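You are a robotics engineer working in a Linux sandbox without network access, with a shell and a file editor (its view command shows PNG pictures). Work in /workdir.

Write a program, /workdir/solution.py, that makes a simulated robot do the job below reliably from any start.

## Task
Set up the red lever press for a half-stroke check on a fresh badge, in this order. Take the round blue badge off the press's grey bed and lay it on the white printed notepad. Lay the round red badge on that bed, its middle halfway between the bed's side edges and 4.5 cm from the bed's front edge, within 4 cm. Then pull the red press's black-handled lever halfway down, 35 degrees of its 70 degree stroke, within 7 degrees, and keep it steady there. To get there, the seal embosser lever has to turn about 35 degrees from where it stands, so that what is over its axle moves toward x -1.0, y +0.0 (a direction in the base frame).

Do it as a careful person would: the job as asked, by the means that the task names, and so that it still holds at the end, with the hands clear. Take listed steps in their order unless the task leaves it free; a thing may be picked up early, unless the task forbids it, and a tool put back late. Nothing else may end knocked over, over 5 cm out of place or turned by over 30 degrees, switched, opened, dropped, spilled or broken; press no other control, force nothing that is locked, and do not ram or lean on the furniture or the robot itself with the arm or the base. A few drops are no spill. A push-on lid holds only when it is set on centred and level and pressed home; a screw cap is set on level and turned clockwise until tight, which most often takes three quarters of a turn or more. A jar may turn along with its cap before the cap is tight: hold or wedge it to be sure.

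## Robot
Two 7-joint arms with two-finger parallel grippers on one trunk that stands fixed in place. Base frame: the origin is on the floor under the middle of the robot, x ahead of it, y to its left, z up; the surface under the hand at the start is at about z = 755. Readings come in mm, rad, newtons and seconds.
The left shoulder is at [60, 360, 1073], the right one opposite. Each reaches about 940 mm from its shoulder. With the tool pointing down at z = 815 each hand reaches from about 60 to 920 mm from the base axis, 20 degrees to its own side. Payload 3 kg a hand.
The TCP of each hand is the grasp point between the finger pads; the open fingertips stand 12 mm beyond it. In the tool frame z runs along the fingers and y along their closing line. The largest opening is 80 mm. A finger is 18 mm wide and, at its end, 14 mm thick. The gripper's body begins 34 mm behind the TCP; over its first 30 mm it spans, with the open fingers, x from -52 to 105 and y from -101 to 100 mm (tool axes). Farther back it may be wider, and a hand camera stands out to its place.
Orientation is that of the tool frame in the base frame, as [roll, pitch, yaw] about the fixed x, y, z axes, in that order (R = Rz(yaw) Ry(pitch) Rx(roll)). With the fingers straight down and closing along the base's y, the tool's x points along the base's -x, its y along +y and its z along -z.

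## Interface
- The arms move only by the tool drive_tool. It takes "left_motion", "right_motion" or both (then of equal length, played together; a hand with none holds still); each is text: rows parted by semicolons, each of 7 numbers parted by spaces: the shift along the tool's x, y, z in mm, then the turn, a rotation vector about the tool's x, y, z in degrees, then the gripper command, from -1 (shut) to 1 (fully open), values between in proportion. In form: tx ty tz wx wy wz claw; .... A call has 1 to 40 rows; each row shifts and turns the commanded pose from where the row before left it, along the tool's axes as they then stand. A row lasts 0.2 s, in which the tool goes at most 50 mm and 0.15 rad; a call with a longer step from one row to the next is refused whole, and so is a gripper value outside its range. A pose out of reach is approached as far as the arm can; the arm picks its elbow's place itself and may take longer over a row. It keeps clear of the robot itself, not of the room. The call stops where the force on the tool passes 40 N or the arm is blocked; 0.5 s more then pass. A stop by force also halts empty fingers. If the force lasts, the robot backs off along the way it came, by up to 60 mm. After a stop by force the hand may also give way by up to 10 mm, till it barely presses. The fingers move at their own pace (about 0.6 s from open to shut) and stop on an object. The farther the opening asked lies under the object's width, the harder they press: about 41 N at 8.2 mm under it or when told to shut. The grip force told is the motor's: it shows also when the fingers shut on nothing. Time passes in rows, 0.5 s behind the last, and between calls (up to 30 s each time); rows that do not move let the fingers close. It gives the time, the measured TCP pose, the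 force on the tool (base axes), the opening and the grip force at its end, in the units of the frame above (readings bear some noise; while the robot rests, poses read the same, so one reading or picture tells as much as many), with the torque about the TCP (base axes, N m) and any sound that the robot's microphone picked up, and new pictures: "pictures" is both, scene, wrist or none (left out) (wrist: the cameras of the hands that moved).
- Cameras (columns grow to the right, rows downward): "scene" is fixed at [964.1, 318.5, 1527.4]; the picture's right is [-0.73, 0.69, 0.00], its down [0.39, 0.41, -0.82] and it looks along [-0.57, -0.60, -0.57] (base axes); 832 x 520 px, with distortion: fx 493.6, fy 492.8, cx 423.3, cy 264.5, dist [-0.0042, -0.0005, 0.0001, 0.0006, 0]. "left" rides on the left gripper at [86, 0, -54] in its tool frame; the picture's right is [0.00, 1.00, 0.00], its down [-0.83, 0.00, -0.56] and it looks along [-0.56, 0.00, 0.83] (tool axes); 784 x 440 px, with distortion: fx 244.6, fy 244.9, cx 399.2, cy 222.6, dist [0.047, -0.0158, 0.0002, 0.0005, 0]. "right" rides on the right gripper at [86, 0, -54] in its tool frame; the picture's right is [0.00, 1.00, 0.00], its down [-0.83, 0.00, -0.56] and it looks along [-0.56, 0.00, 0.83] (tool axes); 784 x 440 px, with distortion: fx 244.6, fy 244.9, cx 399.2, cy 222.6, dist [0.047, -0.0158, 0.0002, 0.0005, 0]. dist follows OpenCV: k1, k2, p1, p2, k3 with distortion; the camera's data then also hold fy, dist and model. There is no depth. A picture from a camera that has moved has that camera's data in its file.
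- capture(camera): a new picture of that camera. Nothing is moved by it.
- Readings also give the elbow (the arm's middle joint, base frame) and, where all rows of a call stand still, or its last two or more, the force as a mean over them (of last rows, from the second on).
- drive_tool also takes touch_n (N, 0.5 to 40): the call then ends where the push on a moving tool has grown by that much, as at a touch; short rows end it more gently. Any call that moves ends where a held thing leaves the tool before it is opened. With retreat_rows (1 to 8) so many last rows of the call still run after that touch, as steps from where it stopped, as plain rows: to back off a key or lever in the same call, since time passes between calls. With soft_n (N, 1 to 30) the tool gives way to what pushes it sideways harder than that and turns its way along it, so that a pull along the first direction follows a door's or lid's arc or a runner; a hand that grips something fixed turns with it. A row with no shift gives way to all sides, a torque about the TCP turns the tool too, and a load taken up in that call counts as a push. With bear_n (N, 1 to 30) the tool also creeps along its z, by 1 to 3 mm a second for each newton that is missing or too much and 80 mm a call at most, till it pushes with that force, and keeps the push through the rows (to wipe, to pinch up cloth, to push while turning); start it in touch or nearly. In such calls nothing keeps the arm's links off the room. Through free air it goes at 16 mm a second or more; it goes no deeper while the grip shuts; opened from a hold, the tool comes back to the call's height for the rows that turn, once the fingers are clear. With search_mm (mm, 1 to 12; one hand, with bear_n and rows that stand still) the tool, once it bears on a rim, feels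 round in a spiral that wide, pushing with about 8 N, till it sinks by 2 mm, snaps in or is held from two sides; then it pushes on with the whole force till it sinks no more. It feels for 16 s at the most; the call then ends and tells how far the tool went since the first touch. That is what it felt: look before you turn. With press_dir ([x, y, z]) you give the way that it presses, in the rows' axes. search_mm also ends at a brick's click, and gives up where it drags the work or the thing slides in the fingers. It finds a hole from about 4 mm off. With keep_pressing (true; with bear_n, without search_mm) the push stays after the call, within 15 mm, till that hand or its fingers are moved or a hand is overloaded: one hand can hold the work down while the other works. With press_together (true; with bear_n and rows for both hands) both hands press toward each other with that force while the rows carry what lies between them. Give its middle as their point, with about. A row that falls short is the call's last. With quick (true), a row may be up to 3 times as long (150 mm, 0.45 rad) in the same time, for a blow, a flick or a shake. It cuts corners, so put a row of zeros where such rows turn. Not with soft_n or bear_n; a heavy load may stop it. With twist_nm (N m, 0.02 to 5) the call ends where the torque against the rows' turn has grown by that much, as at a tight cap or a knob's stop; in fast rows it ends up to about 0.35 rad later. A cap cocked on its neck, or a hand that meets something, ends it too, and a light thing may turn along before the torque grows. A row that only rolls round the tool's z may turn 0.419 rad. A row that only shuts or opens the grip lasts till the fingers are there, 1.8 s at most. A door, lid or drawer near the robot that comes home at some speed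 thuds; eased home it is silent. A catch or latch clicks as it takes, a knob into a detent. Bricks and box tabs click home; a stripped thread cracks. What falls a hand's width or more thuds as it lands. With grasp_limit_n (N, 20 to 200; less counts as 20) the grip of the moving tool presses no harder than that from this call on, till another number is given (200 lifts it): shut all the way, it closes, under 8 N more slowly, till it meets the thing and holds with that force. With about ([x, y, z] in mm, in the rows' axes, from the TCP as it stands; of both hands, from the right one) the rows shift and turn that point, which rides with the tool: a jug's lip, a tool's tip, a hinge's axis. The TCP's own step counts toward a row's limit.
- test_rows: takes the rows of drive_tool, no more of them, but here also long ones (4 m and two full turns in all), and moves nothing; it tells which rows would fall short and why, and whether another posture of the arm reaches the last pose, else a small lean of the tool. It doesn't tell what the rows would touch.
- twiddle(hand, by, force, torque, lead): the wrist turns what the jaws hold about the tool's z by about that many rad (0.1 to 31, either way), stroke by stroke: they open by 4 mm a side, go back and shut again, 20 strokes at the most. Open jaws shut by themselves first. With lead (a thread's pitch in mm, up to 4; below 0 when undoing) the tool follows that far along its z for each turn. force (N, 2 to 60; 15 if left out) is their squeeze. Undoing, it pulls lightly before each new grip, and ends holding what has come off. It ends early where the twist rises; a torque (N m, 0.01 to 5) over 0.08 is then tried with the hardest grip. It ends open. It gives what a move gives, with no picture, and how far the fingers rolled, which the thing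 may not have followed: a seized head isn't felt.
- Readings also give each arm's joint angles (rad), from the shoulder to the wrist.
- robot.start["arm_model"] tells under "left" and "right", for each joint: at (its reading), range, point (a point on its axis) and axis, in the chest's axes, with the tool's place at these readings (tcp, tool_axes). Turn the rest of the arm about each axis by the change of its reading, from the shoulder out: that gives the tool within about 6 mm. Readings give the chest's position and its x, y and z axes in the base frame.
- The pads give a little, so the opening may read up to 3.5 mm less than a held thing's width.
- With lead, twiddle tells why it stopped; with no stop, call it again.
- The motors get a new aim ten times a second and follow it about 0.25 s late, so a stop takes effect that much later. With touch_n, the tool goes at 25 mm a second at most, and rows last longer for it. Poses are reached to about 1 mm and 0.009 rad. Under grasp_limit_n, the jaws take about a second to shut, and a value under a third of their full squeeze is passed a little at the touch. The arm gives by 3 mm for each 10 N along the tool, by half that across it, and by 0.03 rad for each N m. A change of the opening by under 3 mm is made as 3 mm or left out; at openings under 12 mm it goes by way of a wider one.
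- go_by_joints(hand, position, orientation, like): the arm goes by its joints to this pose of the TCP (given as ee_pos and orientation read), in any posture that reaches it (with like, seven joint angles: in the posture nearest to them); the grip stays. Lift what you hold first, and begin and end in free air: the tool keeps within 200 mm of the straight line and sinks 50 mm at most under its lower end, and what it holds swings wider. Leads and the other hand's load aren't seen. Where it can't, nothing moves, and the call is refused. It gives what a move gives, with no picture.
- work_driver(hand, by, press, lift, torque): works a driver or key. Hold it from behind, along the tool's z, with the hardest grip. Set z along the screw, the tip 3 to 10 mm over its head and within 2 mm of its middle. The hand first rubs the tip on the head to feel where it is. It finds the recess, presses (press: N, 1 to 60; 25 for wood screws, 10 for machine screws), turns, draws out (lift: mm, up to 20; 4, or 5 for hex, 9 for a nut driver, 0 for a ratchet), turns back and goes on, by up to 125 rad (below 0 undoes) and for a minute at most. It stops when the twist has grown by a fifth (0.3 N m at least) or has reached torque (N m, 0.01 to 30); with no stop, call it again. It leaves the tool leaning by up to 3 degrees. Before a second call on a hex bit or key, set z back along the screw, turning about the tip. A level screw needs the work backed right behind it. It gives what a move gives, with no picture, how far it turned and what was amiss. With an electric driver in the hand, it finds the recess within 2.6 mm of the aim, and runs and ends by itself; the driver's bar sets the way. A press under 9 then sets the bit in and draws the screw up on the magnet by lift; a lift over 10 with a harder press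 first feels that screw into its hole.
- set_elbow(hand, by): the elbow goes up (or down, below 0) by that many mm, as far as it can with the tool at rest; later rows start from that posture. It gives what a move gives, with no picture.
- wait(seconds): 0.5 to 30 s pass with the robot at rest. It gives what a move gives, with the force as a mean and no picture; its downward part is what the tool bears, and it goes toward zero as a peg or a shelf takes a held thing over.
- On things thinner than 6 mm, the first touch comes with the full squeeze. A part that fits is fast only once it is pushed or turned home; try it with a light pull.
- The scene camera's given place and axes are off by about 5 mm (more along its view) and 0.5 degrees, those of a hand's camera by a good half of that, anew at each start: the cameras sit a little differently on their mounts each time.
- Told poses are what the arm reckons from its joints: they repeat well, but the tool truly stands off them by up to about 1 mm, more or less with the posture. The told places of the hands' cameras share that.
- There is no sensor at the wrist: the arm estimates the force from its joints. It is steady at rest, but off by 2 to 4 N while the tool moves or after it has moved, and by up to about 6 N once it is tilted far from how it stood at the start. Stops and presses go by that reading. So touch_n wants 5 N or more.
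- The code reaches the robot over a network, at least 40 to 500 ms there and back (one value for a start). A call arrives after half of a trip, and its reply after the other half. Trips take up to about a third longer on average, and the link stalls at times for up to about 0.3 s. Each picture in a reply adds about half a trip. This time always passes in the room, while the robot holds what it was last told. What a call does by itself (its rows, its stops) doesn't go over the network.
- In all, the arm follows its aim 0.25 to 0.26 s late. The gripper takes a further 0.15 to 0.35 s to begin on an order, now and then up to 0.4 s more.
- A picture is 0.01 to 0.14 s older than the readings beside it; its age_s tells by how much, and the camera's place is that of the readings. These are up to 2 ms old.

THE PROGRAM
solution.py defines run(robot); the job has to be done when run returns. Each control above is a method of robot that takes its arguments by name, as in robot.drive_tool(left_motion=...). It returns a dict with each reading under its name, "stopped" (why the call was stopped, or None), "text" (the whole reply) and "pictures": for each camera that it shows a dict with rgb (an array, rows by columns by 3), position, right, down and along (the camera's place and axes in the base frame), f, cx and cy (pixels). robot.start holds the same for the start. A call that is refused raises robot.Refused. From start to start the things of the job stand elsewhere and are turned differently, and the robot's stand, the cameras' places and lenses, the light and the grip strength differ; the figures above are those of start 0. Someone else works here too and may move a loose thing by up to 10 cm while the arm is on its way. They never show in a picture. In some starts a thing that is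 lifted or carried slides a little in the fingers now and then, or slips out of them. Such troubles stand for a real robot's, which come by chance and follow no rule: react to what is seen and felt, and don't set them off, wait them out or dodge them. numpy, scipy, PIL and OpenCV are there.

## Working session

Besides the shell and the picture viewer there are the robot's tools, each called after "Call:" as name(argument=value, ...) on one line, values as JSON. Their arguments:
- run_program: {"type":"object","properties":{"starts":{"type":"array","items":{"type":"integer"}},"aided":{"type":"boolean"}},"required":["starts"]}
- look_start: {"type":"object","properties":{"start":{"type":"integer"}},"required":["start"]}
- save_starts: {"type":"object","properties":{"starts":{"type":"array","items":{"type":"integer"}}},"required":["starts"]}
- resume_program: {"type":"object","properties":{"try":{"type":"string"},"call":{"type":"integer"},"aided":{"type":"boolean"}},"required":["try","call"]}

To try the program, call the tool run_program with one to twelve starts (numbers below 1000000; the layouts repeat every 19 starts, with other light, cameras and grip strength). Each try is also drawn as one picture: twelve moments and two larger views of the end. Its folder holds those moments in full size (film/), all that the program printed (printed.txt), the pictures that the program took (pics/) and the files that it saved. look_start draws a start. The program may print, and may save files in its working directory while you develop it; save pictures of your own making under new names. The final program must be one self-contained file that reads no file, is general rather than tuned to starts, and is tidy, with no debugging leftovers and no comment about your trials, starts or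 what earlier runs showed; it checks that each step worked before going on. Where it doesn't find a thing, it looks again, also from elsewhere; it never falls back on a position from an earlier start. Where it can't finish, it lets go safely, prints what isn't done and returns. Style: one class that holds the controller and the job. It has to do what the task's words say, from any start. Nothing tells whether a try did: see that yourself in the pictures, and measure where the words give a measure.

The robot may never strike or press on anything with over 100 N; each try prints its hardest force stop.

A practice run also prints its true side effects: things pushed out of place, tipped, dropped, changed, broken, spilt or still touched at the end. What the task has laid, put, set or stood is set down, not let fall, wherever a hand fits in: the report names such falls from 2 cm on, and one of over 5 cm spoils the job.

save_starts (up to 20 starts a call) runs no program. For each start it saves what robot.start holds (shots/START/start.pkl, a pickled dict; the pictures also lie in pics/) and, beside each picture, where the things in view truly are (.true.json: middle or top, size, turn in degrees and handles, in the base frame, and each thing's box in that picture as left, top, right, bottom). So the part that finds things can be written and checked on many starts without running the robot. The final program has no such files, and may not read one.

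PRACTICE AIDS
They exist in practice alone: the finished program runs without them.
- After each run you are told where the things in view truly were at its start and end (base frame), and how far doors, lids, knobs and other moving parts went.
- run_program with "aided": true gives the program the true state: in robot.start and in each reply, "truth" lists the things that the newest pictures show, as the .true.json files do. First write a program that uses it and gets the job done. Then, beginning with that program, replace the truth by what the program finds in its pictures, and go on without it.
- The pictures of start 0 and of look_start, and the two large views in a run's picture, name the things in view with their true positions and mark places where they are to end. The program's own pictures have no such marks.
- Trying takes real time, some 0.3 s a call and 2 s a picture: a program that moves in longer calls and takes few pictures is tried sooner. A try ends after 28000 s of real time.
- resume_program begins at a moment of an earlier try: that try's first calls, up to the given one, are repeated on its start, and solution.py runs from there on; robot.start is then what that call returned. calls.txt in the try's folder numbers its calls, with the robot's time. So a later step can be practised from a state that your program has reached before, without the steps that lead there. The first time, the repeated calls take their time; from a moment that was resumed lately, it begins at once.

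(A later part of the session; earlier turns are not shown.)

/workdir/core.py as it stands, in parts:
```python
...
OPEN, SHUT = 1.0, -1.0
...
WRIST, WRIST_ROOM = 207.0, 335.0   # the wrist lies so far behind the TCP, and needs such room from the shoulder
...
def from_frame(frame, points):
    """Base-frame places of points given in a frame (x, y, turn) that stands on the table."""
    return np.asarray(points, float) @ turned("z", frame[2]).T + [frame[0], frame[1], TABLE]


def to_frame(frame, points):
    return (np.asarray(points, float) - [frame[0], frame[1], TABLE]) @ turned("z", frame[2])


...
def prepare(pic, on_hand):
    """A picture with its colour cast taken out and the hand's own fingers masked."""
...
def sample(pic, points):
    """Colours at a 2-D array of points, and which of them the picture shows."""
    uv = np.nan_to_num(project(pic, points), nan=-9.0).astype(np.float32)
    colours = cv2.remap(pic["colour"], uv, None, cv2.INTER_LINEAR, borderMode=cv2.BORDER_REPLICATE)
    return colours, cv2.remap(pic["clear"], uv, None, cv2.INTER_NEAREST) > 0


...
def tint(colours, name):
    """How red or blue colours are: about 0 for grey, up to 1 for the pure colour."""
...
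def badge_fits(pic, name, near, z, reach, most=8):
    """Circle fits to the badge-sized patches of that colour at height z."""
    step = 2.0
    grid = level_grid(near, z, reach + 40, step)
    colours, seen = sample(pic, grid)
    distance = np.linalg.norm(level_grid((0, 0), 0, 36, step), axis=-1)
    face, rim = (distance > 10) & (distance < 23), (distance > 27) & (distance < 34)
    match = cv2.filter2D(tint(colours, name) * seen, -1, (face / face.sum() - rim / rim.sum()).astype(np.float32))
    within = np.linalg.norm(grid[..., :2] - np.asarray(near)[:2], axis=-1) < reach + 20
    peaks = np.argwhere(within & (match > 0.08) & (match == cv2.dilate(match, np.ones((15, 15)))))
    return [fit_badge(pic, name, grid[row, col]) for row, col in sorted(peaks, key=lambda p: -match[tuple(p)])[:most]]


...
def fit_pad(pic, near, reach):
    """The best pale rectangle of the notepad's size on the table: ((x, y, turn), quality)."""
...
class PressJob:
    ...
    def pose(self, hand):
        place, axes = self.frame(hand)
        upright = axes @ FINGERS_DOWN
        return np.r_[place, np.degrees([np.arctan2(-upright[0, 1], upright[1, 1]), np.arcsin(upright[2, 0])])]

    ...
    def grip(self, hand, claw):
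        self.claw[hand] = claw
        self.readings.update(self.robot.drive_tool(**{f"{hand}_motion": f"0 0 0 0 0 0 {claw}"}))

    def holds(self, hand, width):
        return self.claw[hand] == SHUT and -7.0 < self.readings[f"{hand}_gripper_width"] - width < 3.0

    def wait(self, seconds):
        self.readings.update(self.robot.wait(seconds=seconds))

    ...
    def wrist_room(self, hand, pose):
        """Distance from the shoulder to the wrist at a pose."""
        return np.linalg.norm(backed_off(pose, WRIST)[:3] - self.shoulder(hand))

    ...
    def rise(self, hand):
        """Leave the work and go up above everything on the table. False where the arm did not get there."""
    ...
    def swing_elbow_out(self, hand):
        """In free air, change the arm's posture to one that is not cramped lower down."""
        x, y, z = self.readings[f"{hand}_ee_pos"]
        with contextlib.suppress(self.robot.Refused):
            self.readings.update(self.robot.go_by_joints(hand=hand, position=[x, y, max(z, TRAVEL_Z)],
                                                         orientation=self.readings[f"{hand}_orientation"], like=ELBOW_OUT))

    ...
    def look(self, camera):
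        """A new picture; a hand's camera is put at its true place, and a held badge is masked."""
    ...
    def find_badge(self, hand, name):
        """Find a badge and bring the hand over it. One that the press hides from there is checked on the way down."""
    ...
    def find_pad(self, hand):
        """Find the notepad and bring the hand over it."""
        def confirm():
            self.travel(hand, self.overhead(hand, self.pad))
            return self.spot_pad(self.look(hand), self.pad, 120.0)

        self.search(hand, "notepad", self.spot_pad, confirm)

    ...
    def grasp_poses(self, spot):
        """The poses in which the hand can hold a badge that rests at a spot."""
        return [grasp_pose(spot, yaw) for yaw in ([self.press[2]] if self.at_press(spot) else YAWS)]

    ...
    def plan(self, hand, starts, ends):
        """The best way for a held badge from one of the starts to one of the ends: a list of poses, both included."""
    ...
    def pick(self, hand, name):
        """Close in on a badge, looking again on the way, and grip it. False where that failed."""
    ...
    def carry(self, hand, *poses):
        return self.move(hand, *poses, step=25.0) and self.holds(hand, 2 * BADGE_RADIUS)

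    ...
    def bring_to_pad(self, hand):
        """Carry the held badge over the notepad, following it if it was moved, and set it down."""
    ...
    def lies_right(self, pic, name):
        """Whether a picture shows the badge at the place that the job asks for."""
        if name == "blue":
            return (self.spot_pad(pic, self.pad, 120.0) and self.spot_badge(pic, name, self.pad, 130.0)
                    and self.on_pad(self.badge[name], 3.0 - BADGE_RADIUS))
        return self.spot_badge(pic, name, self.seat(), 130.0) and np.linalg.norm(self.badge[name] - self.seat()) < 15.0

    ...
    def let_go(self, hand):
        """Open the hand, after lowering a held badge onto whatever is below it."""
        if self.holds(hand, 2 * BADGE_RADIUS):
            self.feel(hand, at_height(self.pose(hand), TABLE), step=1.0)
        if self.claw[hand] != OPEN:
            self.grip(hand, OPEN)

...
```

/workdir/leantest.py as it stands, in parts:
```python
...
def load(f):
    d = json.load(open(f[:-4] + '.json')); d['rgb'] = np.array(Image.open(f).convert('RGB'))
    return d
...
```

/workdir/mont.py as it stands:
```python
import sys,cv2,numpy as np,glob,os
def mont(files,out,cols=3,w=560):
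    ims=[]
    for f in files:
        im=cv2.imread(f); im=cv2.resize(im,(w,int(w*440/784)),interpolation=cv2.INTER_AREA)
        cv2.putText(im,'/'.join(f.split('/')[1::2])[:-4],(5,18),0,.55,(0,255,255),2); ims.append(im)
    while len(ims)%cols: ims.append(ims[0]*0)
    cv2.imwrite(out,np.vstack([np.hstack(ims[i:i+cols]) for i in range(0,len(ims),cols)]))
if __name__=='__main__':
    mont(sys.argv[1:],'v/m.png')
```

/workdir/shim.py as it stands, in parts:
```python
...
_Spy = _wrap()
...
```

Call:
run_program(starts=[2001,3417,5120,7733,9002,12345,23456,34567,45678,56789,67890,78901], aided=false)

```text
start 2001: the program ran to its end; ended at 169 s after 93 calls; force stops 0; side effects: none; picture: runs/029_start2001/film.png
truly, at the start (base frame, mm): blue badge blank middle [546.0, -150.0, 799.0], turned -90.0 degrees; pad of statements middle [440.0, -344.0, 758.0], turned 67.0 degrees; red badge blank middle [408.0, -107.0, 759.0], turned -93.0 degrees; seal embosser bed top [591.0, -150.0, 795.0], turned -90.0 degrees; seal embosser lever middle [650.0, -204.0, 1010.0], turned to 0.0 degrees (shut 0.0, open 70.0); badge press lever middle [770.0, -354.0, 1013.0], turned to 0.0 degrees (shut 0.0, open 70.0)
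truly, at the end (base frame, mm): blue badge blank middle [440.0, -345.0, 765.0], turned -60.0 degrees; pad of statements middle [440.0, -344.0, 758.0], turned 67.0 degrees; red badge blank middle [548.0, -151.0, 799.0], turned -92.0 degrees; seal embosser bed top [591.0, -150.0, 795.0], turned -90.0 degrees; seal embosser lever middle [577.0, -204.0, 987.0], turned to 35.3 degrees (shut 0.0, open 70.0); badge press lever middle [770.0, -354.0, 1013.0], turned to 0.0 degrees (shut 0.0, open 70.0)
truly, parts that move: seal embosser lever turns from 0 (shut) to 70 (open) degrees: 0 at the start, 0 to 35.3 on the way, 35.3 at the end; badge press lever turns from 0 (shut) to 70 (open) degrees: 0 at the start, 0 to 0 on the way, 0 at the end; seal embosser ram slides from -1 (shut) to 31 (open) mm: -1 at the start, -1 to 14.1 on the way, 14.1 at the end; badge press ram slides from -1 (shut) to 31 (open) mm: -1 at the start, -1 to -1 on the way, -1 at the end; cream cabinet top drawer key turns from 0 (shut) to 90 (open) degrees: -0 at the start, -0 to -0 on the way, -0 at the end; cream cabinet top drawer slides from 0 (shut) to 285 (open) mm: 0 at the start, 0 to 0 on the way, 0 at the end; cream cabinet middle drawer slides from 0 (shut) to 285 (open) mm: 0 at the start, 0 to 0 on the way, 0 at the end
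Done: blue badge on the notepad, red badge on the bed, lever at half stroke.

start 3417: the program ran to its end; ended at 167 s after 95 calls; force stops 0; side effects: none; picture: runs/029_start3417/film.png
truly, at the start (base frame, mm): blue badge blank middle [496.0, -150.0, 799.0], turned -90.0 degrees; pad of statements middle [396.0, -425.0, 758.0], turned -29.0 degrees; red badge blank middle [337.0, -2.0, 759.0], turned 25.0 degrees; seal embosser bed top [541.0, -150.0, 795.0], turned -90.0 degrees; seal embosser lever middle [600.0, -204.0, 1010.0], turned to 0.0 degrees (shut 0.0, open 70.0); badge press lever middle [720.0, -354.0, 1013.0], turned to 0.0 degrees (shut 0.0, open 70.0)
truly, at the end (base frame, mm): blue badge blank middle [397.0, -424.0, 765.0], turned -180.0 degrees; pad of statements middle [396.0, -425.0, 758.0], turned -29.0 degrees; red badge blank middle [500.0, -150.0, 799.0], turned 26.0 degrees; seal embosser bed top [541.0, -150.0, 795.0], turned -90.0 degrees; seal embosser lever middle [527.0, -204.0, 986.0], turned to 35.6 degrees (shut 0.0, open 70.0); badge press lever middle [720.0, -354.0, 1013.0], turned to 0.0 degrees (shut 0.0, open 70.0)
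truly, parts that move: seal embosser lever turns from 0 (shut) to 70 (open) degrees: 0 at the start, 0 to 35.6 on the way, 35.6 at the end; badge press lever turns from 0 (shut) to 70 (open) degrees: 0 at the start, 0 to 0 on the way, 0 at the end; seal embosser ram slides from -1 (shut) to 31 (open) mm: -1 at the start, -1 to 14.3 on the way, 14.3 at the end; badge press ram slides from -1 (shut) to 31 (open) mm: -1 at the start, -1 to -1 on the way, -1 at the end; cream cabinet top drawer key turns from 0 (shut) to 90 (open) degrees: -0 at the start, -0 to -0 on the way, -0 at the end; cream cabinet top drawer slides from 0 (shut) to 285 (open) mm: 0 at the start, 0 to 0 on the way, 0 at the end
Done: blue badge on the notepad, red badge on the bed, lever at half stroke.

start 5120: the program ran to its end; ended at 198 s after 87 calls; force stops 1, the hardest at 40 N; side effects: none; picture: runs/029_start5120/film.png
truly, at the start (base frame, mm): blue badge blank middle [496.0, -200.0, 799.0], turned -90.0 degrees; pad of statements middle [398.0, -431.0, 758.0], turned -68.0 degrees; red badge blank middle [364.0, 155.0, 759.0], turned -116.0 degrees; seal embosser bed top [541.0, -200.0, 795.0], turned -90.0 degrees; seal embosser lever middle [600.0, -254.0, 1010.0], turned to 0.0 degrees (shut 0.0, open 70.0); badge press lever middle [720.0, -404.0, 1013.0], turned to 0.0 degrees (shut 0.0, open 70.0)
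truly, at the end (base frame, mm): blue badge blank middle [395.0, -431.0, 765.0], turned 151.0 degrees; pad of statements middle [398.0, -431.0, 758.0], turned -68.0 degrees; red badge blank middle [498.0, -200.0, 799.0], turned -132.0 degrees; seal embosser bed top [541.0, -200.0, 795.0], turned -90.0 degrees; seal embosser lever middle [528.0, -254.0, 987.0], turned to 35.1 degrees (shut 0.0, open 70.0); badge press lever middle [720.0, -404.0, 1013.0], turned to 0.0 degrees (shut 0.0, open 70.0)
truly, parts that move: seal embosser lever turns from 0 (shut) to 70 (open) degrees: 0 at the start, 0 to 35.1 on the way, 35.1 at the end; badge press lever turns from 0 (shut) to 70 (open) degrees: 0 at the start, 0 to 0 on the way, 0 at the end; seal embosser ram slides from -1 (shut) to 31 (open) mm: -1 at the start, -1 to 14.1 on the way, 14.1 at the end; badge press ram slides from -1 (shut) to 31 (open) mm: -1 at the start, -1 to -1 on the way, -1 at the end; cream cabinet top drawer key turns from 0 (shut) to 90 (open) degrees: -0 at the start, -0 to -0 on the way, -0 at the end; cream cabinet top drawer slides from 0 (shut) to 285 (open) mm: 0 at the start, 0 to 0 on the way, 0 at the end
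Done: blue badge on the notepad, red badge on the bed, lever at half stroke.

start 7733: the program ran to its end; ended at 180 s after 86 calls; force stops 0; side effects: none; picture: runs/029_start7733/film.png
truly, at the start (base frame, mm): blue badge blank middle [546.0, -200.0, 799.0], turned -90.0 degrees; pad of statements middle [529.0, -525.0, 758.0], turned -99.0 degrees; red badge blank middle [573.0, 0.0, 759.0], turned -116.0 degrees; seal embosser bed top [591.0, -200.0, 795.0], turned -90.0 degrees; seal embosser lever middle [650.0, -254.0, 1010.0], turned to 0.0 degrees (shut 0.0, open 70.0)
truly, at the end (base frame, mm): blue badge blank middle [528.0, -524.0, 765.0], turned -165.0 degrees; pad of statements middle [529.0, -525.0, 758.0], turned -99.0 degrees; red badge blank middle [546.0, -200.0, 799.0], turned -117.0 degrees; seal embosser bed top [591.0, -200.0, 795.0], turned -90.0 degrees; seal embosser lever middle [578.0, -254.0, 987.0], turned to 34.8 degrees (shut 0.0, open 70.0); badge press lever middle [770.0, -404.0, 1013.0], turned to 0.0 degrees (shut 0.0, open 70.0)
truly, parts that move: seal embosser lever turns from 0 (shut) to 70 (open) degrees: 0 at the start, 0 to 34.8 on the way, 34.8 at the end; badge press lever turns from 0 (shut) to 70 (open) degrees: 0 at the start, 0 to 0 on the way, 0 at the end; seal embosser ram slides from -1 (shut) to 31 (open) mm: -1 at the start, -1 to 13.9 on the way, 13.9 at the end; badge press ram slides from -1 (shut) to 31 (open) mm: -1 at the start, -1 to -1 on the way, -1 at the end; cream cabinet top drawer key turns from 0 (shut) to 90 (open) degrees: -0 at the start, -0 to -0 on the way, -0 at the end; cream cabinet top drawer slides from 0 (shut) to 285 (open) mm: 0 at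 the start, 0 to 0 on the way, 0 at the end
Done: blue badge on the notepad, red badge on the bed, lever at half stroke.

start 9002: the program ran to its end; ended at 236 s after 128 calls; force stops 0; side effects: none; picture: runs/029_start9002/film.png
truly, at the start (base frame, mm): blue badge blank middle [446.0, -150.0, 799.0], turned -90.0 degrees; pad of statements middle [462.0, -417.0, 758.0], turned 168.0 degrees; red badge blank middle [645.0, -11.0, 759.0], turned -11.0 degrees; seal embosser bed top [491.0, -150.0, 795.0], turned -90.0 degrees; seal embosser lever middle [550.0, -204.0, 1010.0], turned to 0.0 degrees (shut 0.0, open 70.0); badge press lever middle [670.0, -354.0, 1013.0], turned to 0.0 degrees (shut 0.0, open 70.0)
truly, at the end (base frame, mm): blue badge blank middle [459.0, -416.0, 765.0], turned -91.0 degrees; pad of statements middle [462.0, -417.0, 758.0], turned 168.0 degrees; red badge blank middle [451.0, -150.0, 799.0], turned 79.0 degrees; seal embosser bed top [491.0, -150.0, 795.0], turned -90.0 degrees; seal embosser lever middle [478.0, -204.0, 987.0], turned to 35.1 degrees (shut 0.0, open 70.0); badge press lever middle [670.0, -354.0, 1013.0], turned to 0.0 degrees (shut 0.0, open 70.0)
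truly, parts that move: seal embosser lever turns from 0 (shut) to 70 (open) degrees: 0 at the start, 0 to 35.1 on the way, 35.1 at the end; badge press lever turns from 0 (shut) to 70 (open) degrees: 0 at the start, 0 to 0 on the way, 0 at the end; seal embosser ram slides from -1 (shut) to 31 (open) mm: -1 at the start, -1 to 14.1 on the way, 14.1 at the end; badge press ram slides from -1 (shut) to 31 (open) mm: -1 at the start, -1 to -1 on the way, -1 at the end; cream cabinet top drawer key turns from 0 (shut) to 90 (open) degrees: -0 at the start, -0 to -0 on the way, -0 at the end; cream cabinet top drawer slides from 0 (shut) to 285 (open) mm: 0 at the start, 0 to 0 on the way, 0 at the end
Done: blue badge on the notepad, red badge on the bed, lever at half stroke.

start 12345: the program ran to its end; ended at 160 s after 87 calls; force stops 0; side effects: none; picture: runs/029_start12345/film.png
truly, at the start (base frame, mm): blue badge blank middle [546.0, -150.0, 799.0], turned -90.0 degrees; pad of statements middle [433.0, -397.0, 758.0], turned -131.0 degrees; red badge blank middle [511.0, 226.0, 759.0], turned 122.0 degrees; seal embosser bed top [591.0, -150.0, 795.0], turned -90.0 degrees; seal embosser lever middle [650.0, -204.0, 1010.0], turned to 0.0 degrees (shut 0.0, open 70.0); badge press lever middle [770.0, -354.0, 1013.0], turned to 0.0 degrees (shut 0.0, open 70.0)
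truly, at the end (base frame, mm): blue badge blank middle [433.0, -399.0, 765.0], turned -60.0 degrees; pad of statements middle [433.0, -397.0, 758.0], turned -131.0 degrees; red badge blank middle [548.0, -151.0, 799.0], turned 122.0 degrees; seal embosser bed top [591.0, -150.0, 795.0], turned -90.0 degrees; seal embosser lever middle [577.0, -204.0, 987.0], turned to 35.4 degrees (shut 0.0, open 70.0); badge press lever middle [770.0, -354.0, 1013.0], turned to 0.0 degrees (shut 0.0, open 70.0)
truly, parts that move: seal embosser lever turns from 0 (shut) to 70 (open) degrees: 0 at the start, 0 to 35.4 on the way, 35.4 at the end; badge press lever turns from 0 (shut) to 70 (open) degrees: 0 at the start, 0 to 0 on the way, 0 at the end; seal embosser ram slides from -1 (shut) to 31 (open) mm: -1 at the start, -1 to 14.2 on the way, 14.2 at the end; badge press ram slides from -1 (shut) to 31 (open) mm: -1 at the start, -1 to -1 on the way, -1 at the end; cream cabinet top drawer key turns from 0 (shut) to 90 (open) degrees: -0 at the start, -0 to -0 on the way, -0 at the end; cream cabinet top drawer slides from 0 (shut) to 285 (open) mm: 0 at the start, 0 to 0 on the way, 0 at the end
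Done: blue badge on the notepad, red badge on the bed, lever at half stroke.

start 23456: the program ran to its end; ended at 174 s after 103 calls; force stops 0; side effects: none; picture: runs/029_start23456/film.png
truly, at the start (base frame, mm): blue badge blank middle [546.0, -150.0, 799.0], turned -90.0 degrees; pad of statements middle [523.0, -437.0, 758.0], turned -51.0 degrees; red badge blank middle [517.0, -6.0, 759.0], turned 125.0 degrees; seal embosser bed top [591.0, -150.0, 795.0], turned -90.0 degrees; seal embosser lever middle [650.0, -204.0, 1010.0], turned to 0.0 degrees (shut 0.0, open 70.0); badge press lever middle [770.0, -354.0, 1013.0], turned to 0.0 degrees (shut 0.0, open 70.0)
truly, at the end (base frame, mm): blue badge blank middle [525.0, -435.0, 765.0], turned -120.0 degrees; pad of statements middle [523.0, -437.0, 758.0], turned -51.0 degrees; red badge blank middle [553.0, -149.0, 799.0], turned -148.0 degrees; seal embosser bed top [591.0, -150.0, 795.0], turned -90.0 degrees; seal embosser lever middle [580.0, -204.0, 989.0], turned to 33.9 degrees (shut 0.0, open 70.0); badge press lever middle [770.0, -354.0, 1013.0], turned to 0.0 degrees (shut 0.0, open 70.0)
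truly, parts that move: seal embosser lever turns from 0 (shut) to 70 (open) degrees: 0 at the start, 0 to 33.9 on the way, 33.9 at the end; badge press lever turns from 0 (shut) to 70 (open) degrees: 0 at the start, 0 to 0 on the way, 0 at the end; seal embosser ram slides from -1 (shut) to 31 (open) mm: -1 at the start, -1 to 13.5 on the way, 13.5 at the end; badge press ram slides from -1 (shut) to 31 (open) mm: -1 at the start, -1 to -1 on the way, -1 at the end; cream cabinet top drawer key turns from 0 (shut) to 90 (open) degrees: -0 at the start, -0 to -0 on the way, -0 at the end; cream cabinet top drawer slides from 0 (shut) to 285 (open) mm: 0 at the start, 0 to 0 on the way, 0 at the end
Done: blue badge on the notepad, red badge on the bed, lever at half stroke.

start 34567: the program ran to its end; ended at 231 s after 109 calls; force stops 0; side effects: none; picture: runs/029_start34567/film.png
truly, at the start (base frame, mm): blue badge blank middle [546.0, -150.0, 799.0], turned -90.0 degrees; pad of statements middle [440.0, -344.0, 758.0], turned 67.0 degrees; red badge blank middle [408.0, -107.0, 759.0], turned -93.0 degrees; seal embosser bed top [591.0, -150.0, 795.0], turned -90.0 degrees; seal embosser lever middle [650.0, -204.0, 1010.0], turned to 0.0 degrees (shut 0.0, open 70.0)
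truly, at the end (base frame, mm): blue badge blank middle [441.0, -346.0, 765.0], turned 37.0 degrees; pad of statements middle [440.0, -344.0, 758.0], turned 67.0 degrees; red badge blank middle [551.0, -150.0, 799.0], turned -96.0 degrees; seal embosser bed top [591.0, -150.0, 795.0], turned -90.0 degrees; seal embosser lever middle [578.0, -204.0, 987.0], turned to 35.3 degrees (shut 0.0, open 70.0); badge press lever middle [770.0, -354.0, 1013.0], turned to 0.0 degrees (shut 0.0, open 70.0)
truly, parts that move: seal embosser lever turns from 0 (shut) to 70 (open) degrees: 0 at the start, 0 to 35.3 on the way, 35.3 at the end; badge press lever turns from 0 (shut) to 70 (open) degrees: 0 at the start, 0 to 0 on the way, 0 at the end; seal embosser ram slides from -1 (shut) to 31 (open) mm: -1 at the start, -1 to 14.1 on the way, 14.1 at the end; badge press ram slides from -1 (shut) to 31 (open) mm: -1 at the start, -1 to -1 on the way, -1 at the end; cream cabinet top drawer key turns from 0 (shut) to 90 (open) degrees: -0 at the start, -0 to -0 on the way, -0 at the end; cream cabinet top drawer slides from 0 (shut) to 285 (open) mm: 0 at the start, 0 to 0 on the way, 0 at the end; cream cabinet middle drawer slides from 0 (shut) to 285 (open) mm: 0 at the start, 0 to 0 on the way, 0 at the end
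Done: blue badge on the notepad, red badge on the bed, lever at half stroke.

start 45678: the program ran to its end; ended at 82 s after 51 calls; force stops 0; side effects: none; picture: runs/029_start45678/film.png
truly, at the start (base frame, mm): blue badge blank middle [496.0, -150.0, 799.0], turned -90.0 degrees; pad of statements middle [462.0, -422.0, 758.0], turned -28.0 degrees; red badge blank middle [389.0, 187.0, 759.0], turned -90.0 degrees; seal embosser bed top [541.0, -150.0, 795.0], turned -90.0 degrees; seal embosser lever middle [600.0, -204.0, 1010.0], turned to 0.0 degrees (shut 0.0, open 70.0); badge press lever middle [720.0, -354.0, 1013.0], turned to 0.0 degrees (shut 0.0, open 70.0); black binder clip middle [500.0, -615.0, 820.0], turned -30.0 degrees
truly, at the end (base frame, mm): blue badge blank middle [486.0, -340.0, 763.0], turned -102.0 degrees; pad of statements middle [462.0, -422.0, 758.0], turned -28.0 degrees; red badge blank middle [389.0, 187.0, 759.0], turned -90.0 degrees; seal embosser bed top [541.0, -150.0, 795.0], turned -90.0 degrees; seal embosser lever middle [600.0, -204.0, 1010.0], turned to 0.0 degrees (shut 0.0, open 70.0); badge press lever middle [720.0, -354.0, 1013.0], turned to 0.0 degrees (shut 0.0, open 70.0); black binder clip middle [600.0, -615.0, 820.0], turned 30.0 degrees; black binder clip middle [500.0, -615.0, 820.0], turned -30.0 degrees; black fuser gear middle [600.0, -690.0, 817.0], turned 60.0 degrees; white drive gear middle [500.0, -690.0, 817.0], turned 0.0 degrees; old mains adapter middle [600.0, -615.0, 784.0], turned -90.0 degrees; old mains adapter middle [600.0, -690.0, 784.0], turned -90.0 degrees; old mains adapter middle [500.0, -615.0, 784.0], turned -90.0 degrees; pickup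 roller middle [400.0, -690.0, 827.0], turned -60.0 degrees; black fuser gear middle [400.0, -615.0, 817.0], turned -90.0 degrees; red flowered tin middle [500.0, -655.0, 797.0], turned -90.0 degrees
truly, parts that move: seal embosser lever turns from 0 (shut) to 70 (open) degrees: 0 at the start, 0 to 0 on the way, 0 at the end; badge press lever turns from 0 (shut) to 70 (open) degrees: 0 at the start, 0 to 0 on the way, 0 at the end; seal embosser ram slides from -1 (shut) to 31 (open) mm: -1 at the start, -1 to -1 on the way, -1 at the end; badge press ram slides from -1 (shut) to 31 (open) mm: -1 at the start, -1 to -1 on the way, -1 at the end; cream cabinet top drawer key turns from 0 (shut) to 90 (open) degrees: -0 at the start, -0 to -0 on the way, -0 at the end; cream cabinet top drawer slides from 0 (shut) to 285 (open) mm: 0 at the start, 0 to 0 on the way, 0 at the end
Stopped: the notepad was not found. Not done: lay the blue badge on the notepad; lay the red badge on the bed; set the lever to half stroke.

start 56789: the program ran to its end; ended at 169 s after 94 calls; force stops 0; side effects: none; picture: runs/029_start56789/film.png
truly, at the start (base frame, mm): blue badge blank middle [496.0, -150.0, 799.0], turned -90.0 degrees; pad of statements middle [492.0, -404.0, 758.0], turned -39.0 degrees; red badge blank middle [393.0, 82.0, 759.0], turned -9.0 degrees; seal embosser bed top [541.0, -150.0, 795.0], turned -90.0 degrees; seal embosser lever middle [600.0, -204.0, 1010.0], turned to 0.0 degrees (shut 0.0, open 70.0); badge press lever middle [720.0, -354.0, 1013.0], turned to 0.0 degrees (shut 0.0, open 70.0)
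truly, at the end (base frame, mm): blue badge blank middle [490.0, -406.0, 765.0], turned -89.0 degrees; pad of statements middle [492.0, -404.0, 758.0], turned -39.0 degrees; red badge blank middle [498.0, -150.0, 799.0], turned -9.0 degrees; seal embosser bed top [541.0, -150.0, 795.0], turned -90.0 degrees; seal embosser lever middle [526.0, -204.0, 986.0], turned to 35.9 degrees (shut 0.0, open 70.0); badge press lever middle [720.0, -354.0, 1013.0], turned to 0.0 degrees (shut 0.0, open 70.0)
truly, parts that move: seal embosser lever turns from 0 (shut) to 70 (open) degrees: 0 at the start, 0 to 35.9 on the way, 35.9 at the end; badge press lever turns from 0 (shut) to 70 (open) degrees: 0 at the start, 0 to 0 on the way, 0 at the end; seal embosser ram slides from -1 (shut) to 31 (open) mm: -1 at the start, -1 to 14.4 on the way, 14.4 at the end; badge press ram slides from -1 (shut) to 31 (open) mm: -1 at the start, -1 to -1 on the way, -1 at the end; cream cabinet top drawer key turns from 0 (shut) to 90 (open) degrees: -0 at the start, -0 to -0 on the way, -0 at the end; cream cabinet top drawer slides from 0 (shut) to 285 (open) mm: 0 at the start, 0 to 0 on the way, 0 at the end; cream cabinet middle drawer slides from 0 (shut) to 285 (open) mm: 0 at the start, 0 to 0 on the way, 0 at the end
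Done: blue badge on the notepad, red badge on the bed, lever at half stroke.

start 67890: the program ran to its end; ended at 163 s after 87 calls; force stops 0; side effects: none; picture: runs/029_start67890/film.png
truly, at the start (base frame, mm): blue badge blank middle [496.0, -150.0, 799.0], turned -90.0 degrees; pad of statements middle [441.0, -440.0, 758.0], turned -30.0 degrees; red badge blank middle [364.0, 213.0, 759.0], turned 153.0 degrees; seal embosser bed top [541.0, -150.0, 795.0], turned -90.0 degrees; seal embosser lever middle [600.0, -204.0, 1010.0], turned to 0.0 degrees (shut 0.0, open 70.0); badge press lever middle [720.0, -354.0, 1013.0], turned to 0.0 degrees (shut 0.0, open 70.0)
truly, at the end (base frame, mm): blue badge blank middle [440.0, -439.0, 765.0], turned -150.0 degrees; pad of statements middle [441.0, -440.0, 758.0], turned -30.0 degrees; red badge blank middle [498.0, -149.0, 799.0], turned 93.0 degrees; seal embosser bed top [541.0, -150.0, 795.0], turned -90.0 degrees; seal embosser lever middle [525.0, -204.0, 985.0], turned to 36.5 degrees (shut 0.0, open 70.0); badge press lever middle [720.0, -354.0, 1013.0], turned to 0.0 degrees (shut 0.0, open 70.0)
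truly, parts that move: seal embosser lever turns from 0 (shut) to 70 (open) degrees: 0 at the start, 0 to 36.5 on the way, 36.5 at the end; badge press lever turns from 0 (shut) to 70 (open) degrees: 0 at the start, 0 to 0 on the way, 0 at the end; seal embosser ram slides from -1 (shut) to 31 (open) mm: -1 at the start, -1 to 14.6 on the way, 14.6 at the end; badge press ram slides from -1 (shut) to 31 (open) mm: -1 at the start, -1 to -1 on the way, -1 at the end; cream cabinet top drawer key turns from 0 (shut) to 90 (open) degrees: -0 at the start, -0 to -0 on the way, -0 at the end; cream cabinet top drawer slides from 0 (shut) to 285 (open) mm: 0 at the start, 0 to 0 on the way, 0 at the end
Done: blue badge on the notepad, red badge on the bed, lever at half stroke.

start 78901: the program ran to its end; ended at 163 s after 86 calls; force stops 0; side effects: none; picture: runs/029_start78901/film.png
truly, at the start (base frame, mm): blue badge blank middle [546.0, -150.0, 799.0], turned -90.0 degrees; pad of statements middle [463.0, -371.0, 758.0], turned 35.0 degrees; red badge blank middle [658.0, -24.0, 759.0], turned 112.0 degrees; seal embosser bed top [591.0, -150.0, 795.0], turned -90.0 degrees; seal embosser lever middle [650.0, -204.0, 1010.0], turned to 0.0 degrees (shut 0.0, open 70.0)
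truly, at the end (base frame, mm): blue badge blank middle [460.0, -371.0, 765.0], turned 150.0 degrees; pad of statements middle [463.0, -371.0, 758.0], turned 35.0 degrees; red badge blank middle [549.0, -149.0, 799.0], turned -173.0 degrees; seal embosser bed top [591.0, -150.0, 795.0], turned -90.0 degrees; seal embosser lever middle [578.0, -204.0, 987.0], turned to 34.9 degrees (shut 0.0, open 70.0); badge press lever middle [770.0, -354.0, 1013.0], turned to 0.0 degrees (shut 0.0, open 70.0)
truly, parts that move: seal embosser lever turns from 0 (shut) to 70 (open) degrees: 0 at the start, 0 to 34.9 on the way, 34.9 at the end; badge press lever turns from 0 (shut) to 70 (open) degrees: 0 at the start, 0 to 0 on the way, 0 at the end; seal embosser ram slides from -1 (shut) to 31 (open) mm: -1 at the start, -1 to 14 on the way, 14 at the end; badge press ram slides from -1 (shut) to 31 (open) mm: -1 at the start, -1 to -1 on the way, -1 at the end; cream cabinet top drawer key turns from 0 (shut) to 90 (open) degrees: -0 at the start, -0 to -0 on the way, -0 at the end; cream cabinet top drawer slides from 0 (shut) to 285 (open) mm: 0 at the start, 0 to 0 on the way, 0 at the end
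Done: blue badge on the notepad, red badge on the bed, lever at half stroke.
```

```bash
cd /workdir && cat runs/029_start45678/calls.txt | sed -n 25,60p | tr '\n' ';'; echo; ls runs/029_start45678/pics/*.png | xargs -n1 basename | sed 's/.png//' | tr '\n' ' '; python3 mont.py $(ls runs/029_start45678/pics/*.png | tail -n 9)
```

```text
25 33.6 s capture;26 35.2 s drive_tool;27 37.4 s drive_tool;28 40.3 s drive_tool;29 41.1 s drive_tool;30 42.8 s drive_tool;31 44.8 s test_rows;32 48.5 s drive_tool;33 50.1 s drive_tool;34 53.5 s drive_tool;35 53.6 s capture;36 54.7 s capture;37 55.9 s capture;38 58.8 s drive_tool;39 58.9 s capture;40 62.5 s drive_tool;41 62.6 s capture;42 67.6 s drive_tool;43 67.7 s capture;44 70.6 s drive_tool;45 70.7 s capture;46 72.9 s drive_tool;47 73.0 s capture;48 76.6 s drive_tool;49 76.7 s capture;50 81.8 s drive_tool;51 81.9 s capture;
000_left 000_right 000_scene 002_left 005_right 006_right 008_right 011_right 012_right 016_right 017_right 019_right 021_right 022_right 028_right 030_right 044_right 045_left 046_scene 048_right 051_right 054_right 056_right 059_right 061_right 064_right 
```

View /workdir/v/m.png

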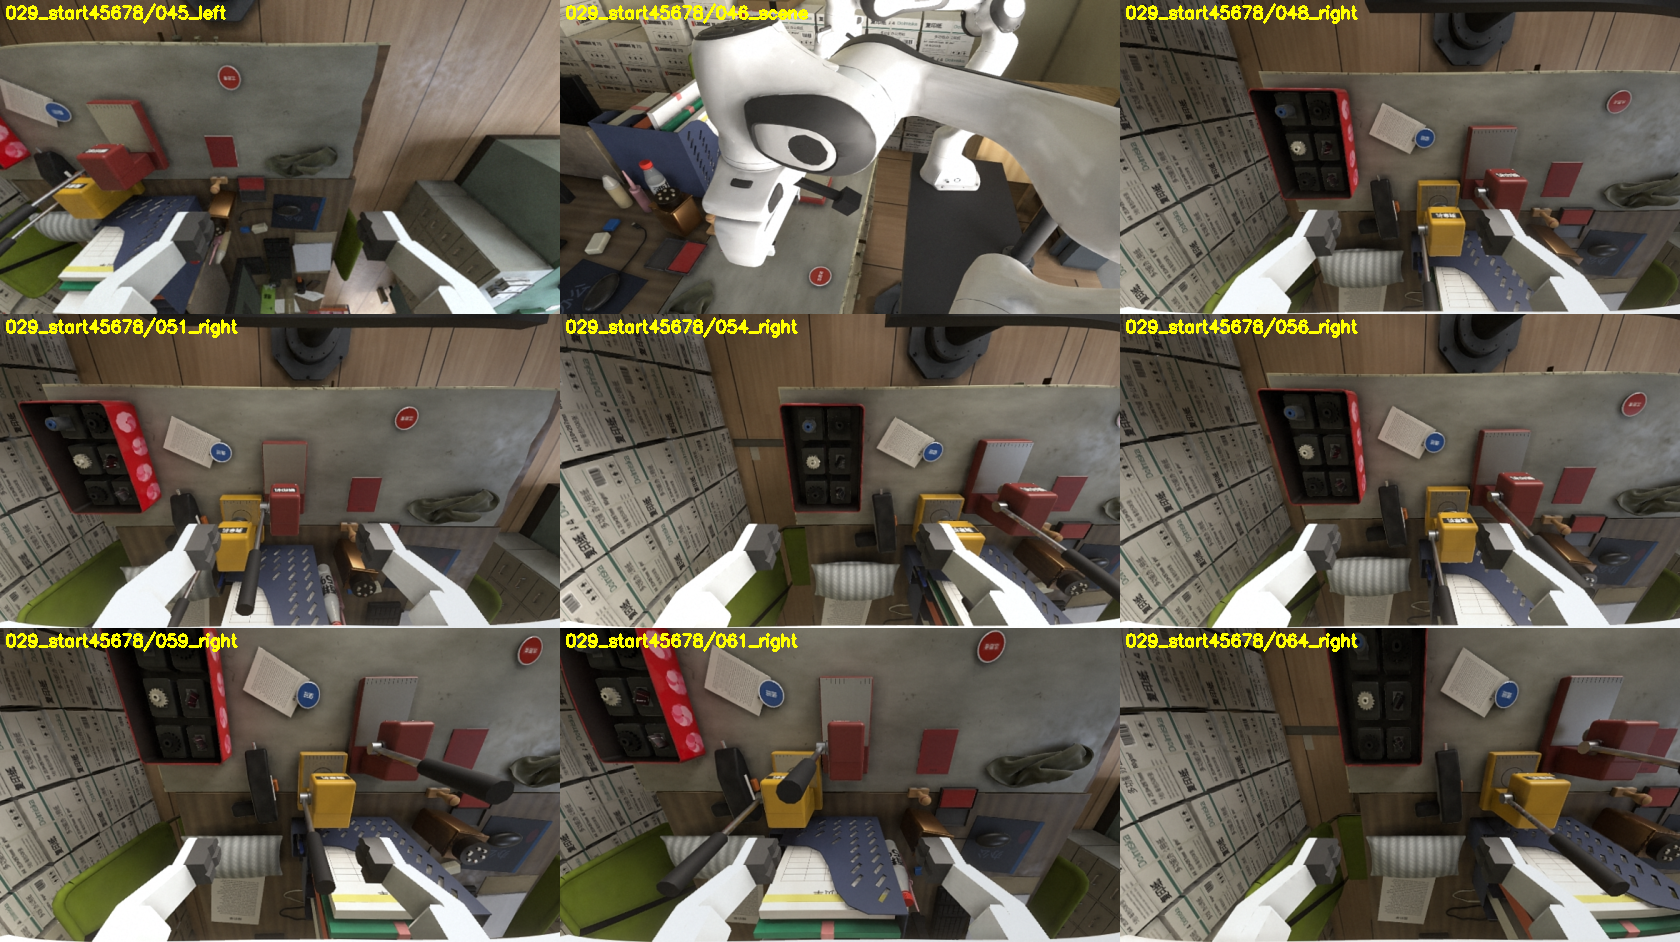

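```bash
cd /workdir && cat valpad.py; cat runs/029_start45678/pics/048_right.json | head -c 700; ls shots | wc -l
```

```text
import sys, json, glob, re, numpy as np, cv2
from PIL import Image
from multiprocessing import Pool
import core
cv2.setNumThreads(1)
def one(a):
    f, pad, org = a
    d = json.load(open(f[:-4] + '.json')); d['rgb'] = np.array(Image.open(f).convert('RGB'))
    pic = core.prepare(d, 'scene' not in f); out = []
    for near in ((org[0] + 200, org[1] - 100), (org[0] + 200, org[1] + 200), (org[0]-50, org[1] + 200)):
        p, q = core.fit_pad(pic, near, 100.0)
        if np.linalg.norm(p[:2] - pad[:2]) > 40: out.append((round(q, 2), f[5:], (p[:2] - org).round().tolist(), p[2], round(d['position'][2])))
    return out
jobs = []
for r in sorted(glob.glob('runs/010*') + glob.glob('runs/007*')):
    L = open(r + '/log.txt').read()
    pad = np.array(eval(re.search(r'TRUTH pad of statements (\[.*?\])', L)[1])); b = eval(re.search(r'TRUTH blue badge blank (\[.*?\])', L)[1])
    jobs += [(f, pad, np.array([b[0] - 41, b[1]])) for f in sorted(glob.glob(r + '/pics/*.png'))]
print(len(jobs))
with Pool() as p: R = sum(p.map(one, jobs, 4), [])
for r in sorted(R, reverse=True)[:14]: print(r)
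{"position": [342.5, -399.5, 1274.6], "right": [0.0009, 1.0, 0.0013], "down": [0.9262, -0.0013, 0.3772], "along": [0.3772, 0.0009, -0.9262], "f": 244.6, "cx": 399.2, "cy": 222.6, "fy": 244.9, "dist": [0.047, -0.0158, 0.0002, 0.0005, 0], "model": "radial", "age_s": 0.03}19
```

```bash
cd /workdir && python3 - <<'E'
s=open('core.py').read()
old='''    colours, seen = sample(pic, grid)
    light = cv2.GaussianBlur(np.log(colours.mean(-1) + 10.0), (0, 0), 0.7)
'''
new='''    colours, seen = sample(pic, grid)
    seen &= cv2.dilate(np.uint8(tint(colours, "blue") > 0.3), np.ones((7, 7))) == 0   # the badge may hide part of an edge
    light = cv2.GaussianBlur(np.log(colours.mean(-1) + 10.0), (0, 0), 0.7)
'''
assert s.count(old)==1
open('core.py','w').write(s.replace(old,new))
E
cat > valpad2.py <<'E'
import sys, json, glob, re, numpy as np, cv2
from PIL import Image
from multiprocessing import Pool
import core, core_v4
cv2.setNumThreads(1)
def truepad(start):
    for f in glob.glob(f'shots/{start%19}/**/*.true.json', recursive=True):
        T = json.load(open(f)); T = T if isinstance(T, list) else T.get('things', T)
        for t in T:
            if t['name'] == 'pad of statements': return np.array(t['centre'])
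def one(a):
    f, pad = a
    d = json.load(open(f[:-4] + '.json')); d['rgb'] = np.array(Image.open(f).convert('RGB'))
    pic = core.prepare(d, 'scene' not in f); out = []
    for m in (core_v4, core):
        p, q = m.fit_pad(pic, core.WORK_CENTRE, core.WORK_REACH)
        out.append((round(q, 2), round(float(np.linalg.norm(p[:2] - pad[:2])))))
    return f, out, round(d['position'][2])
jobs = []
for r in sys.argv[1:]:
    pad = truepad(int(r.split('start')[1]))
    jobs += [(f, pad) for f in sorted(glob.glob(r + '/pics/*.png'))]
with Pool() as p: R = p.map(one, jobs, 2)
if len(sys.argv) == 2:
    for r in R: print(r)
for i in (0, 1):
    print('false', sorted([(r[1][i][0], r[0][5:]) for r in R if r[1][i][1] > 25], reverse=True)[:5], 'true>0.75', sum(r[1][i][1] <= 25 and r[1][i][0] > 0.75 for r in R), len(R))
E
nproc; time python3 valpad2.py runs/029_start45678
```

```text
2
('runs/029_start45678/pics/000_left.png', [(0.91, 9), (0.91, 9)], 1372)
('runs/029_start45678/pics/000_right.png', [(0.93, 4), (0.93, 4)], 1295)
('runs/029_start45678/pics/000_scene.png', [(0.9, 26), (0.9, 26)], 1601)
('runs/029_start45678/pics/002_left.png', [(0.88, 13), (0.88, 13)], 1299)
('runs/029_start45678/pics/005_right.png', [(0.93, 6), (0.93, 6)], 1299)
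('runs/029_start45678/pics/006_right.png', [(0.93, 6), (0.93, 6)], 1299)
('runs/029_start45678/pics/008_right.png', [(0.93, 3), (0.93, 3)], 1274)
('runs/029_start45678/pics/011_right.png', [(0.93, 3), (0.93, 3)], 1061)
('runs/029_start45678/pics/012_right.png', [(0.93, 3), (0.93, 3)], 1061)
('runs/029_start45678/pics/016_right.png', [(0.93, 4), (0.93, 4)], 1275)
('runs/029_start45678/pics/017_right.png', [(0.93, 4), (0.93, 4)], 1275)
('runs/029_start45678/pics/019_right.png', [(0.93, 4), (0.93, 4)], 1274)
('runs/029_start45678/pics/021_right.png', [(0.93, 4), (0.93, 4)], 1274)
('runs/029_start45678/pics/022_right.png', [(0.93, 4), (0.93, 4)], 1274)
('runs/029_start45678/pics/028_right.png', [(0.6, 3), (0.6, 3)], 964)
('runs/029_start45678/pics/030_right.png', [(0.55, 473), (0.55, 473)], 882)
('runs/029_start45678/pics/044_right.png', [(0.67, 6), (0.87, 3)], 1255)
('runs/029_start45678/pics/045_left.png', [(0.59, 12), (0.83, 14)], 1299)
('runs/029_start45678/pics/046_scene.png', [(0.49, 779), (0.51, 732)], 1601)
('runs/029_start45678/pics/048_right.png', [(0.72, 7), (0.87, 3)], 1275)
('runs/029_start45678/pics/051_right.png', [(0.61, 5), (0.87, 3)], 1274)
('runs/029_start45678/pics/054_right.png', [(0.83, 7), (0.88, 4)], 1276)
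('runs/029_start45678/pics/056_right.png', [(0.7, 7), (0.87, 3)], 1276)
('runs/029_start45678/pics/059_right.png', [(0.65, 5), (0.88, 3)], 1275)
('runs/029_start45678/pics/061_right.png', [(0.59, 5), (0.88, 5)], 1274)
('runs/029_start45678/pics/064_right.png', [(0.75, 7), (0.89, 2)], 1275)
false [(0.9, '029_start45678/pics/000_scene.png'), (0.55, '029_start45678/pics/030_right.png'), (0.49, '029_start45678/pics/046_scene.png')] true>0.75 14 26
false [(0.9, '029_start45678/pics/000_scene.png'), (0.55, '029_start45678/pics/030_right.png'), (0.51, '029_start45678/pics/046_scene.png')] true>0.75 22 26
real	0m29.385s
user	0m52.826s
sys	0m0.648s
```

```bash
cd /workdir && time python3 valpad2.py runs/024_start105 runs/024_start108 runs/024_start106 runs/025_start116 runs/025_start117 runs/029_start23456 runs/029_start34567 runs/029_start9002; cat droptest.txt
```

```text
false [(0.79, '029_start23456/pics/069_left.png'), (0.71, '029_start34567/pics/119_left.png'), (0.71, '029_start23456/pics/028_right.png'), (0.69, '025_start117/pics/101_left.png'), (0.69, '024_start108/pics/028_right.png')] true>0.75 227 315
false [(0.79, '029_start23456/pics/069_left.png'), (0.71, '029_start34567/pics/119_left.png'), (0.71, '029_start23456/pics/028_right.png'), (0.69, '025_start117/pics/101_left.png'), (0.69, '024_start108/pics/028_right.png')] true>0.75 228 315

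def run(robot):
    j = PressJob(_Spy(robot))
    j.press = np.array([504.2, -199.4, 0.1]); j.pad = np.array([449.3, -425.6, 27.0]); j.shift['left'] = np.array([0.3, -0.3, -0.6])
    j.claw['left'] = SHUT
    hand = 'left'
    def tr():
        return [(to_frame(j.press, t['centre']).round().tolist(), t['tilt']) for t in j.readings['truth'] if t['name'] == 'red badge blank']
    try:
        for (x, y) in DROPS:
            g = grasp_pose(from_frame(j.press, (x, y, 52.0)), 0.1)
            j.carry(hand, at_height(j.pose(hand), g[2]), g)
            j.grip(hand, OPEN)
            j.rise(hand)
            j.wait(1.0)
            print((x, y), tr())
            j.dropped = True
            for attempt in range(3):
                j.find_badge(hand, 'red')
                print('   seen', to_frame(j.press, j.badge['red']).round(), j.leaning is not None and j.leaning[3:])
                if j.wrist_room(hand, j.pose(hand)) < 2 * WRIST_ROOM and j.rise(hand): j.swing_elbow_out(hand)
                if j.pick(hand, 'red'):
                    print('   picked', tr()); break
                print('   pick failed', tr()); j.let_go(hand); j.rise(hand)
            else:
                break
    finally:
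        open('log.txt', 'w').write('\n'.join(_LOG) + '\n')
real	5m38.263s
user	10m58.830s
sys	0m5.368s
```

```bash
cd /workdir && diff core_v4.py core.py; cat > paddrop.txt <<'E'

def run(robot):
    j = PressJob(_Spy(robot))
    j.press = np.array([455.0, -150.0, 0.0]); j.pad = np.array([462.0, -422.0, 62.0]); j.claw['right'] = SHUT
    hand = 'right'
    def tr():
        return [(to_frame(j.pad, t['centre']).round().tolist(), t['tilt']) for t in j.readings['truth'] if t['name'] == 'blue badge blank']
    try:
        for (x, y) in DROPS:
            if j.holds(hand, 58):
                spot = from_frame(j.pad, (x, y, 0.0))
                *way, pose = j.plan(hand, [j.pose(hand)], j.grasp_poses(spot))
                j.carry(hand, *way[1:])
                j.grip(hand, OPEN)
            j.rise(hand); j.wait(1.0)
            print((x, y), tr())
            j.retrying = True
            for attempt in range(4):
                j.find_pad(hand)
                j.find_badge(hand, 'blue')
                print('   seen', to_frame(j.pad, j.badge['blue']).round(), j.leaning is not None, 'pad', j.pad.round())
                if j.wrist_room(hand, j.pose(hand)) < 2 * WRIST_ROOM and j.rise(hand): j.swing_elbow_out(hand)
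                if j.pick(hand, 'blue'):
                    print('   picked', tr(), j.pose(hand).round(1)); break
                print('   pick failed', tr(), j.pose(hand).round(1)); j.let_go(hand); j.rise(hand)
            else:
                break
        print(j.bring_to_pad(hand), j.lies_right(j.look(hand), 'blue'), tr())
    finally:
        open('log.txt', 'w').write('\n'.join(_LOG) + '\n')
E
(cat core.py shim.py; echo 'DROPS = [(73, 20), (72, 0), (82, -10), (92, 10), (0, 52), (-30, 62), (20, -53), (66, 44), (78, -56)]'; cat paddrop.txt) > solution.py
```

```text
282a283
>     seen &= cv2.dilate(np.uint8(tint(colours, "blue") > 0.3), np.ones((7, 7))) == 0   # the badge may hide part of an edge
```

Call:
resume_program(try="029_start45678", call=30, aided=true)

```text
start 45678: the program ran to its end; ended at 140 s after 55 calls; force stops 0; side effects: none; picture: runs/030_start45678/film.png
truly, at the start (base frame, mm): blue badge blank middle [496.0, -150.0, 799.0], turned -90.0 degrees; pad of statements middle [462.0, -422.0, 758.0], turned -28.0 degrees; red badge blank middle [389.0, 187.0, 759.0], turned -90.0 degrees; seal embosser bed top [541.0, -150.0, 795.0], turned -90.0 degrees; seal embosser lever middle [600.0, -204.0, 1010.0], turned to 0.0 degrees (shut 0.0, open 70.0); badge press lever middle [720.0, -354.0, 1013.0], turned to 0.0 degrees (shut 0.0, open 70.0); black binder clip middle [500.0, -615.0, 820.0], turned -30.0 degrees
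truly, at the end (base frame, mm): blue badge blank middle [484.0, -340.0, 763.0], turned -90.0 degrees; pad of statements middle [462.0, -422.0, 758.0], turned -28.0 degrees; red badge blank middle [389.0, 187.0, 759.0], turned -90.0 degrees; seal embosser bed top [541.0, -150.0, 795.0], turned -90.0 degrees; seal embosser lever middle [600.0, -204.0, 1010.0], turned to 0.0 degrees (shut 0.0, open 70.0); black binder clip middle [500.0, -615.0, 820.0], turned -30.0 degrees; old mains adapter middle [500.0, -615.0, 784.0], turned -90.0 degrees; black binder clip middle [600.0, -615.0, 820.0], turned 30.0 degrees; red flowered tin middle [500.0, -655.0, 797.0], turned -90.0 degrees; old mains adapter middle [600.0, -615.0, 784.0], turned -90.0 degrees; white drive gear middle [500.0, -690.0, 817.0], turned 0.0 degrees; old mains adapter middle [500.0, -690.0, 784.0], turned -90.0 degrees; badge press ram middle [700.0, -290.0, 840.0], slid to -1.0 (shut -1.0, open 31.0); black fuser gear middle [600.0, -690.0, 817.0], turned 60.0 degrees; old mains adapter middle [600.0, -690.0, 784.0], turned -90.0 degrees; black glue gun middle [730.0, -500.0, 788.0], turned -82.0 degrees
truly, parts that move: seal embosser lever turns from 0 (shut) to 70 (open) degrees: 0 at the start, 0 to 0 on the way, 0 at the end; badge press lever turns from 0 (shut) to 70 (open) degrees: 0 at the start, 0 to 0 on the way, 0 at the end; seal embosser ram slides from -1 (shut) to 31 (open) mm: -1 at the start, -1 to -1 on the way, -1 at the end; badge press ram slides from -1 (shut) to 31 (open) mm: -1 at the start, -1 to -1 on the way, -1 at the end; cream cabinet top drawer key turns from 0 (shut) to 90 (open) degrees: -0 at the start, -0 to -0 on the way, -0 at the end; cream cabinet top drawer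 slides from 0 (shut) to 285 (open) mm: 0 at the start, 0 to 0 on the way, 0 at the end
(73, 20) [([83.0, 19.0, 8.0], 8)]
   seen [85. 16.  0.] False pad [ 458. -424.   63.]
   pick failed [([86.0, 15.0, 8.0], 8)] [ 471.6 -376.6  895.    75.3   15.1]
   seen [82. 21.  0.] False pad [ 458. -423.   60.]
   pick failed [([84.0, 19.0, 8.0], 8)] [ 470.7 -375.9  894.9   75.3   15. ]
   seen [82. 21.  0.] False pad [ 458. -423.   60.]
   pick failed [([84.0, 19.0, 8.0], 8)] [ 471.3 -376.3  894.9   75.1   15. ]
   seen [83. 21.  0.] False pad [ 458. -423.   60.]
   pick failed [([84.0, 19.0, 8.0], 8)] [ 473.  -375.4  894.9   75.    15. ]
False False [([84.0, 21.0, 8.0], 8)]
```

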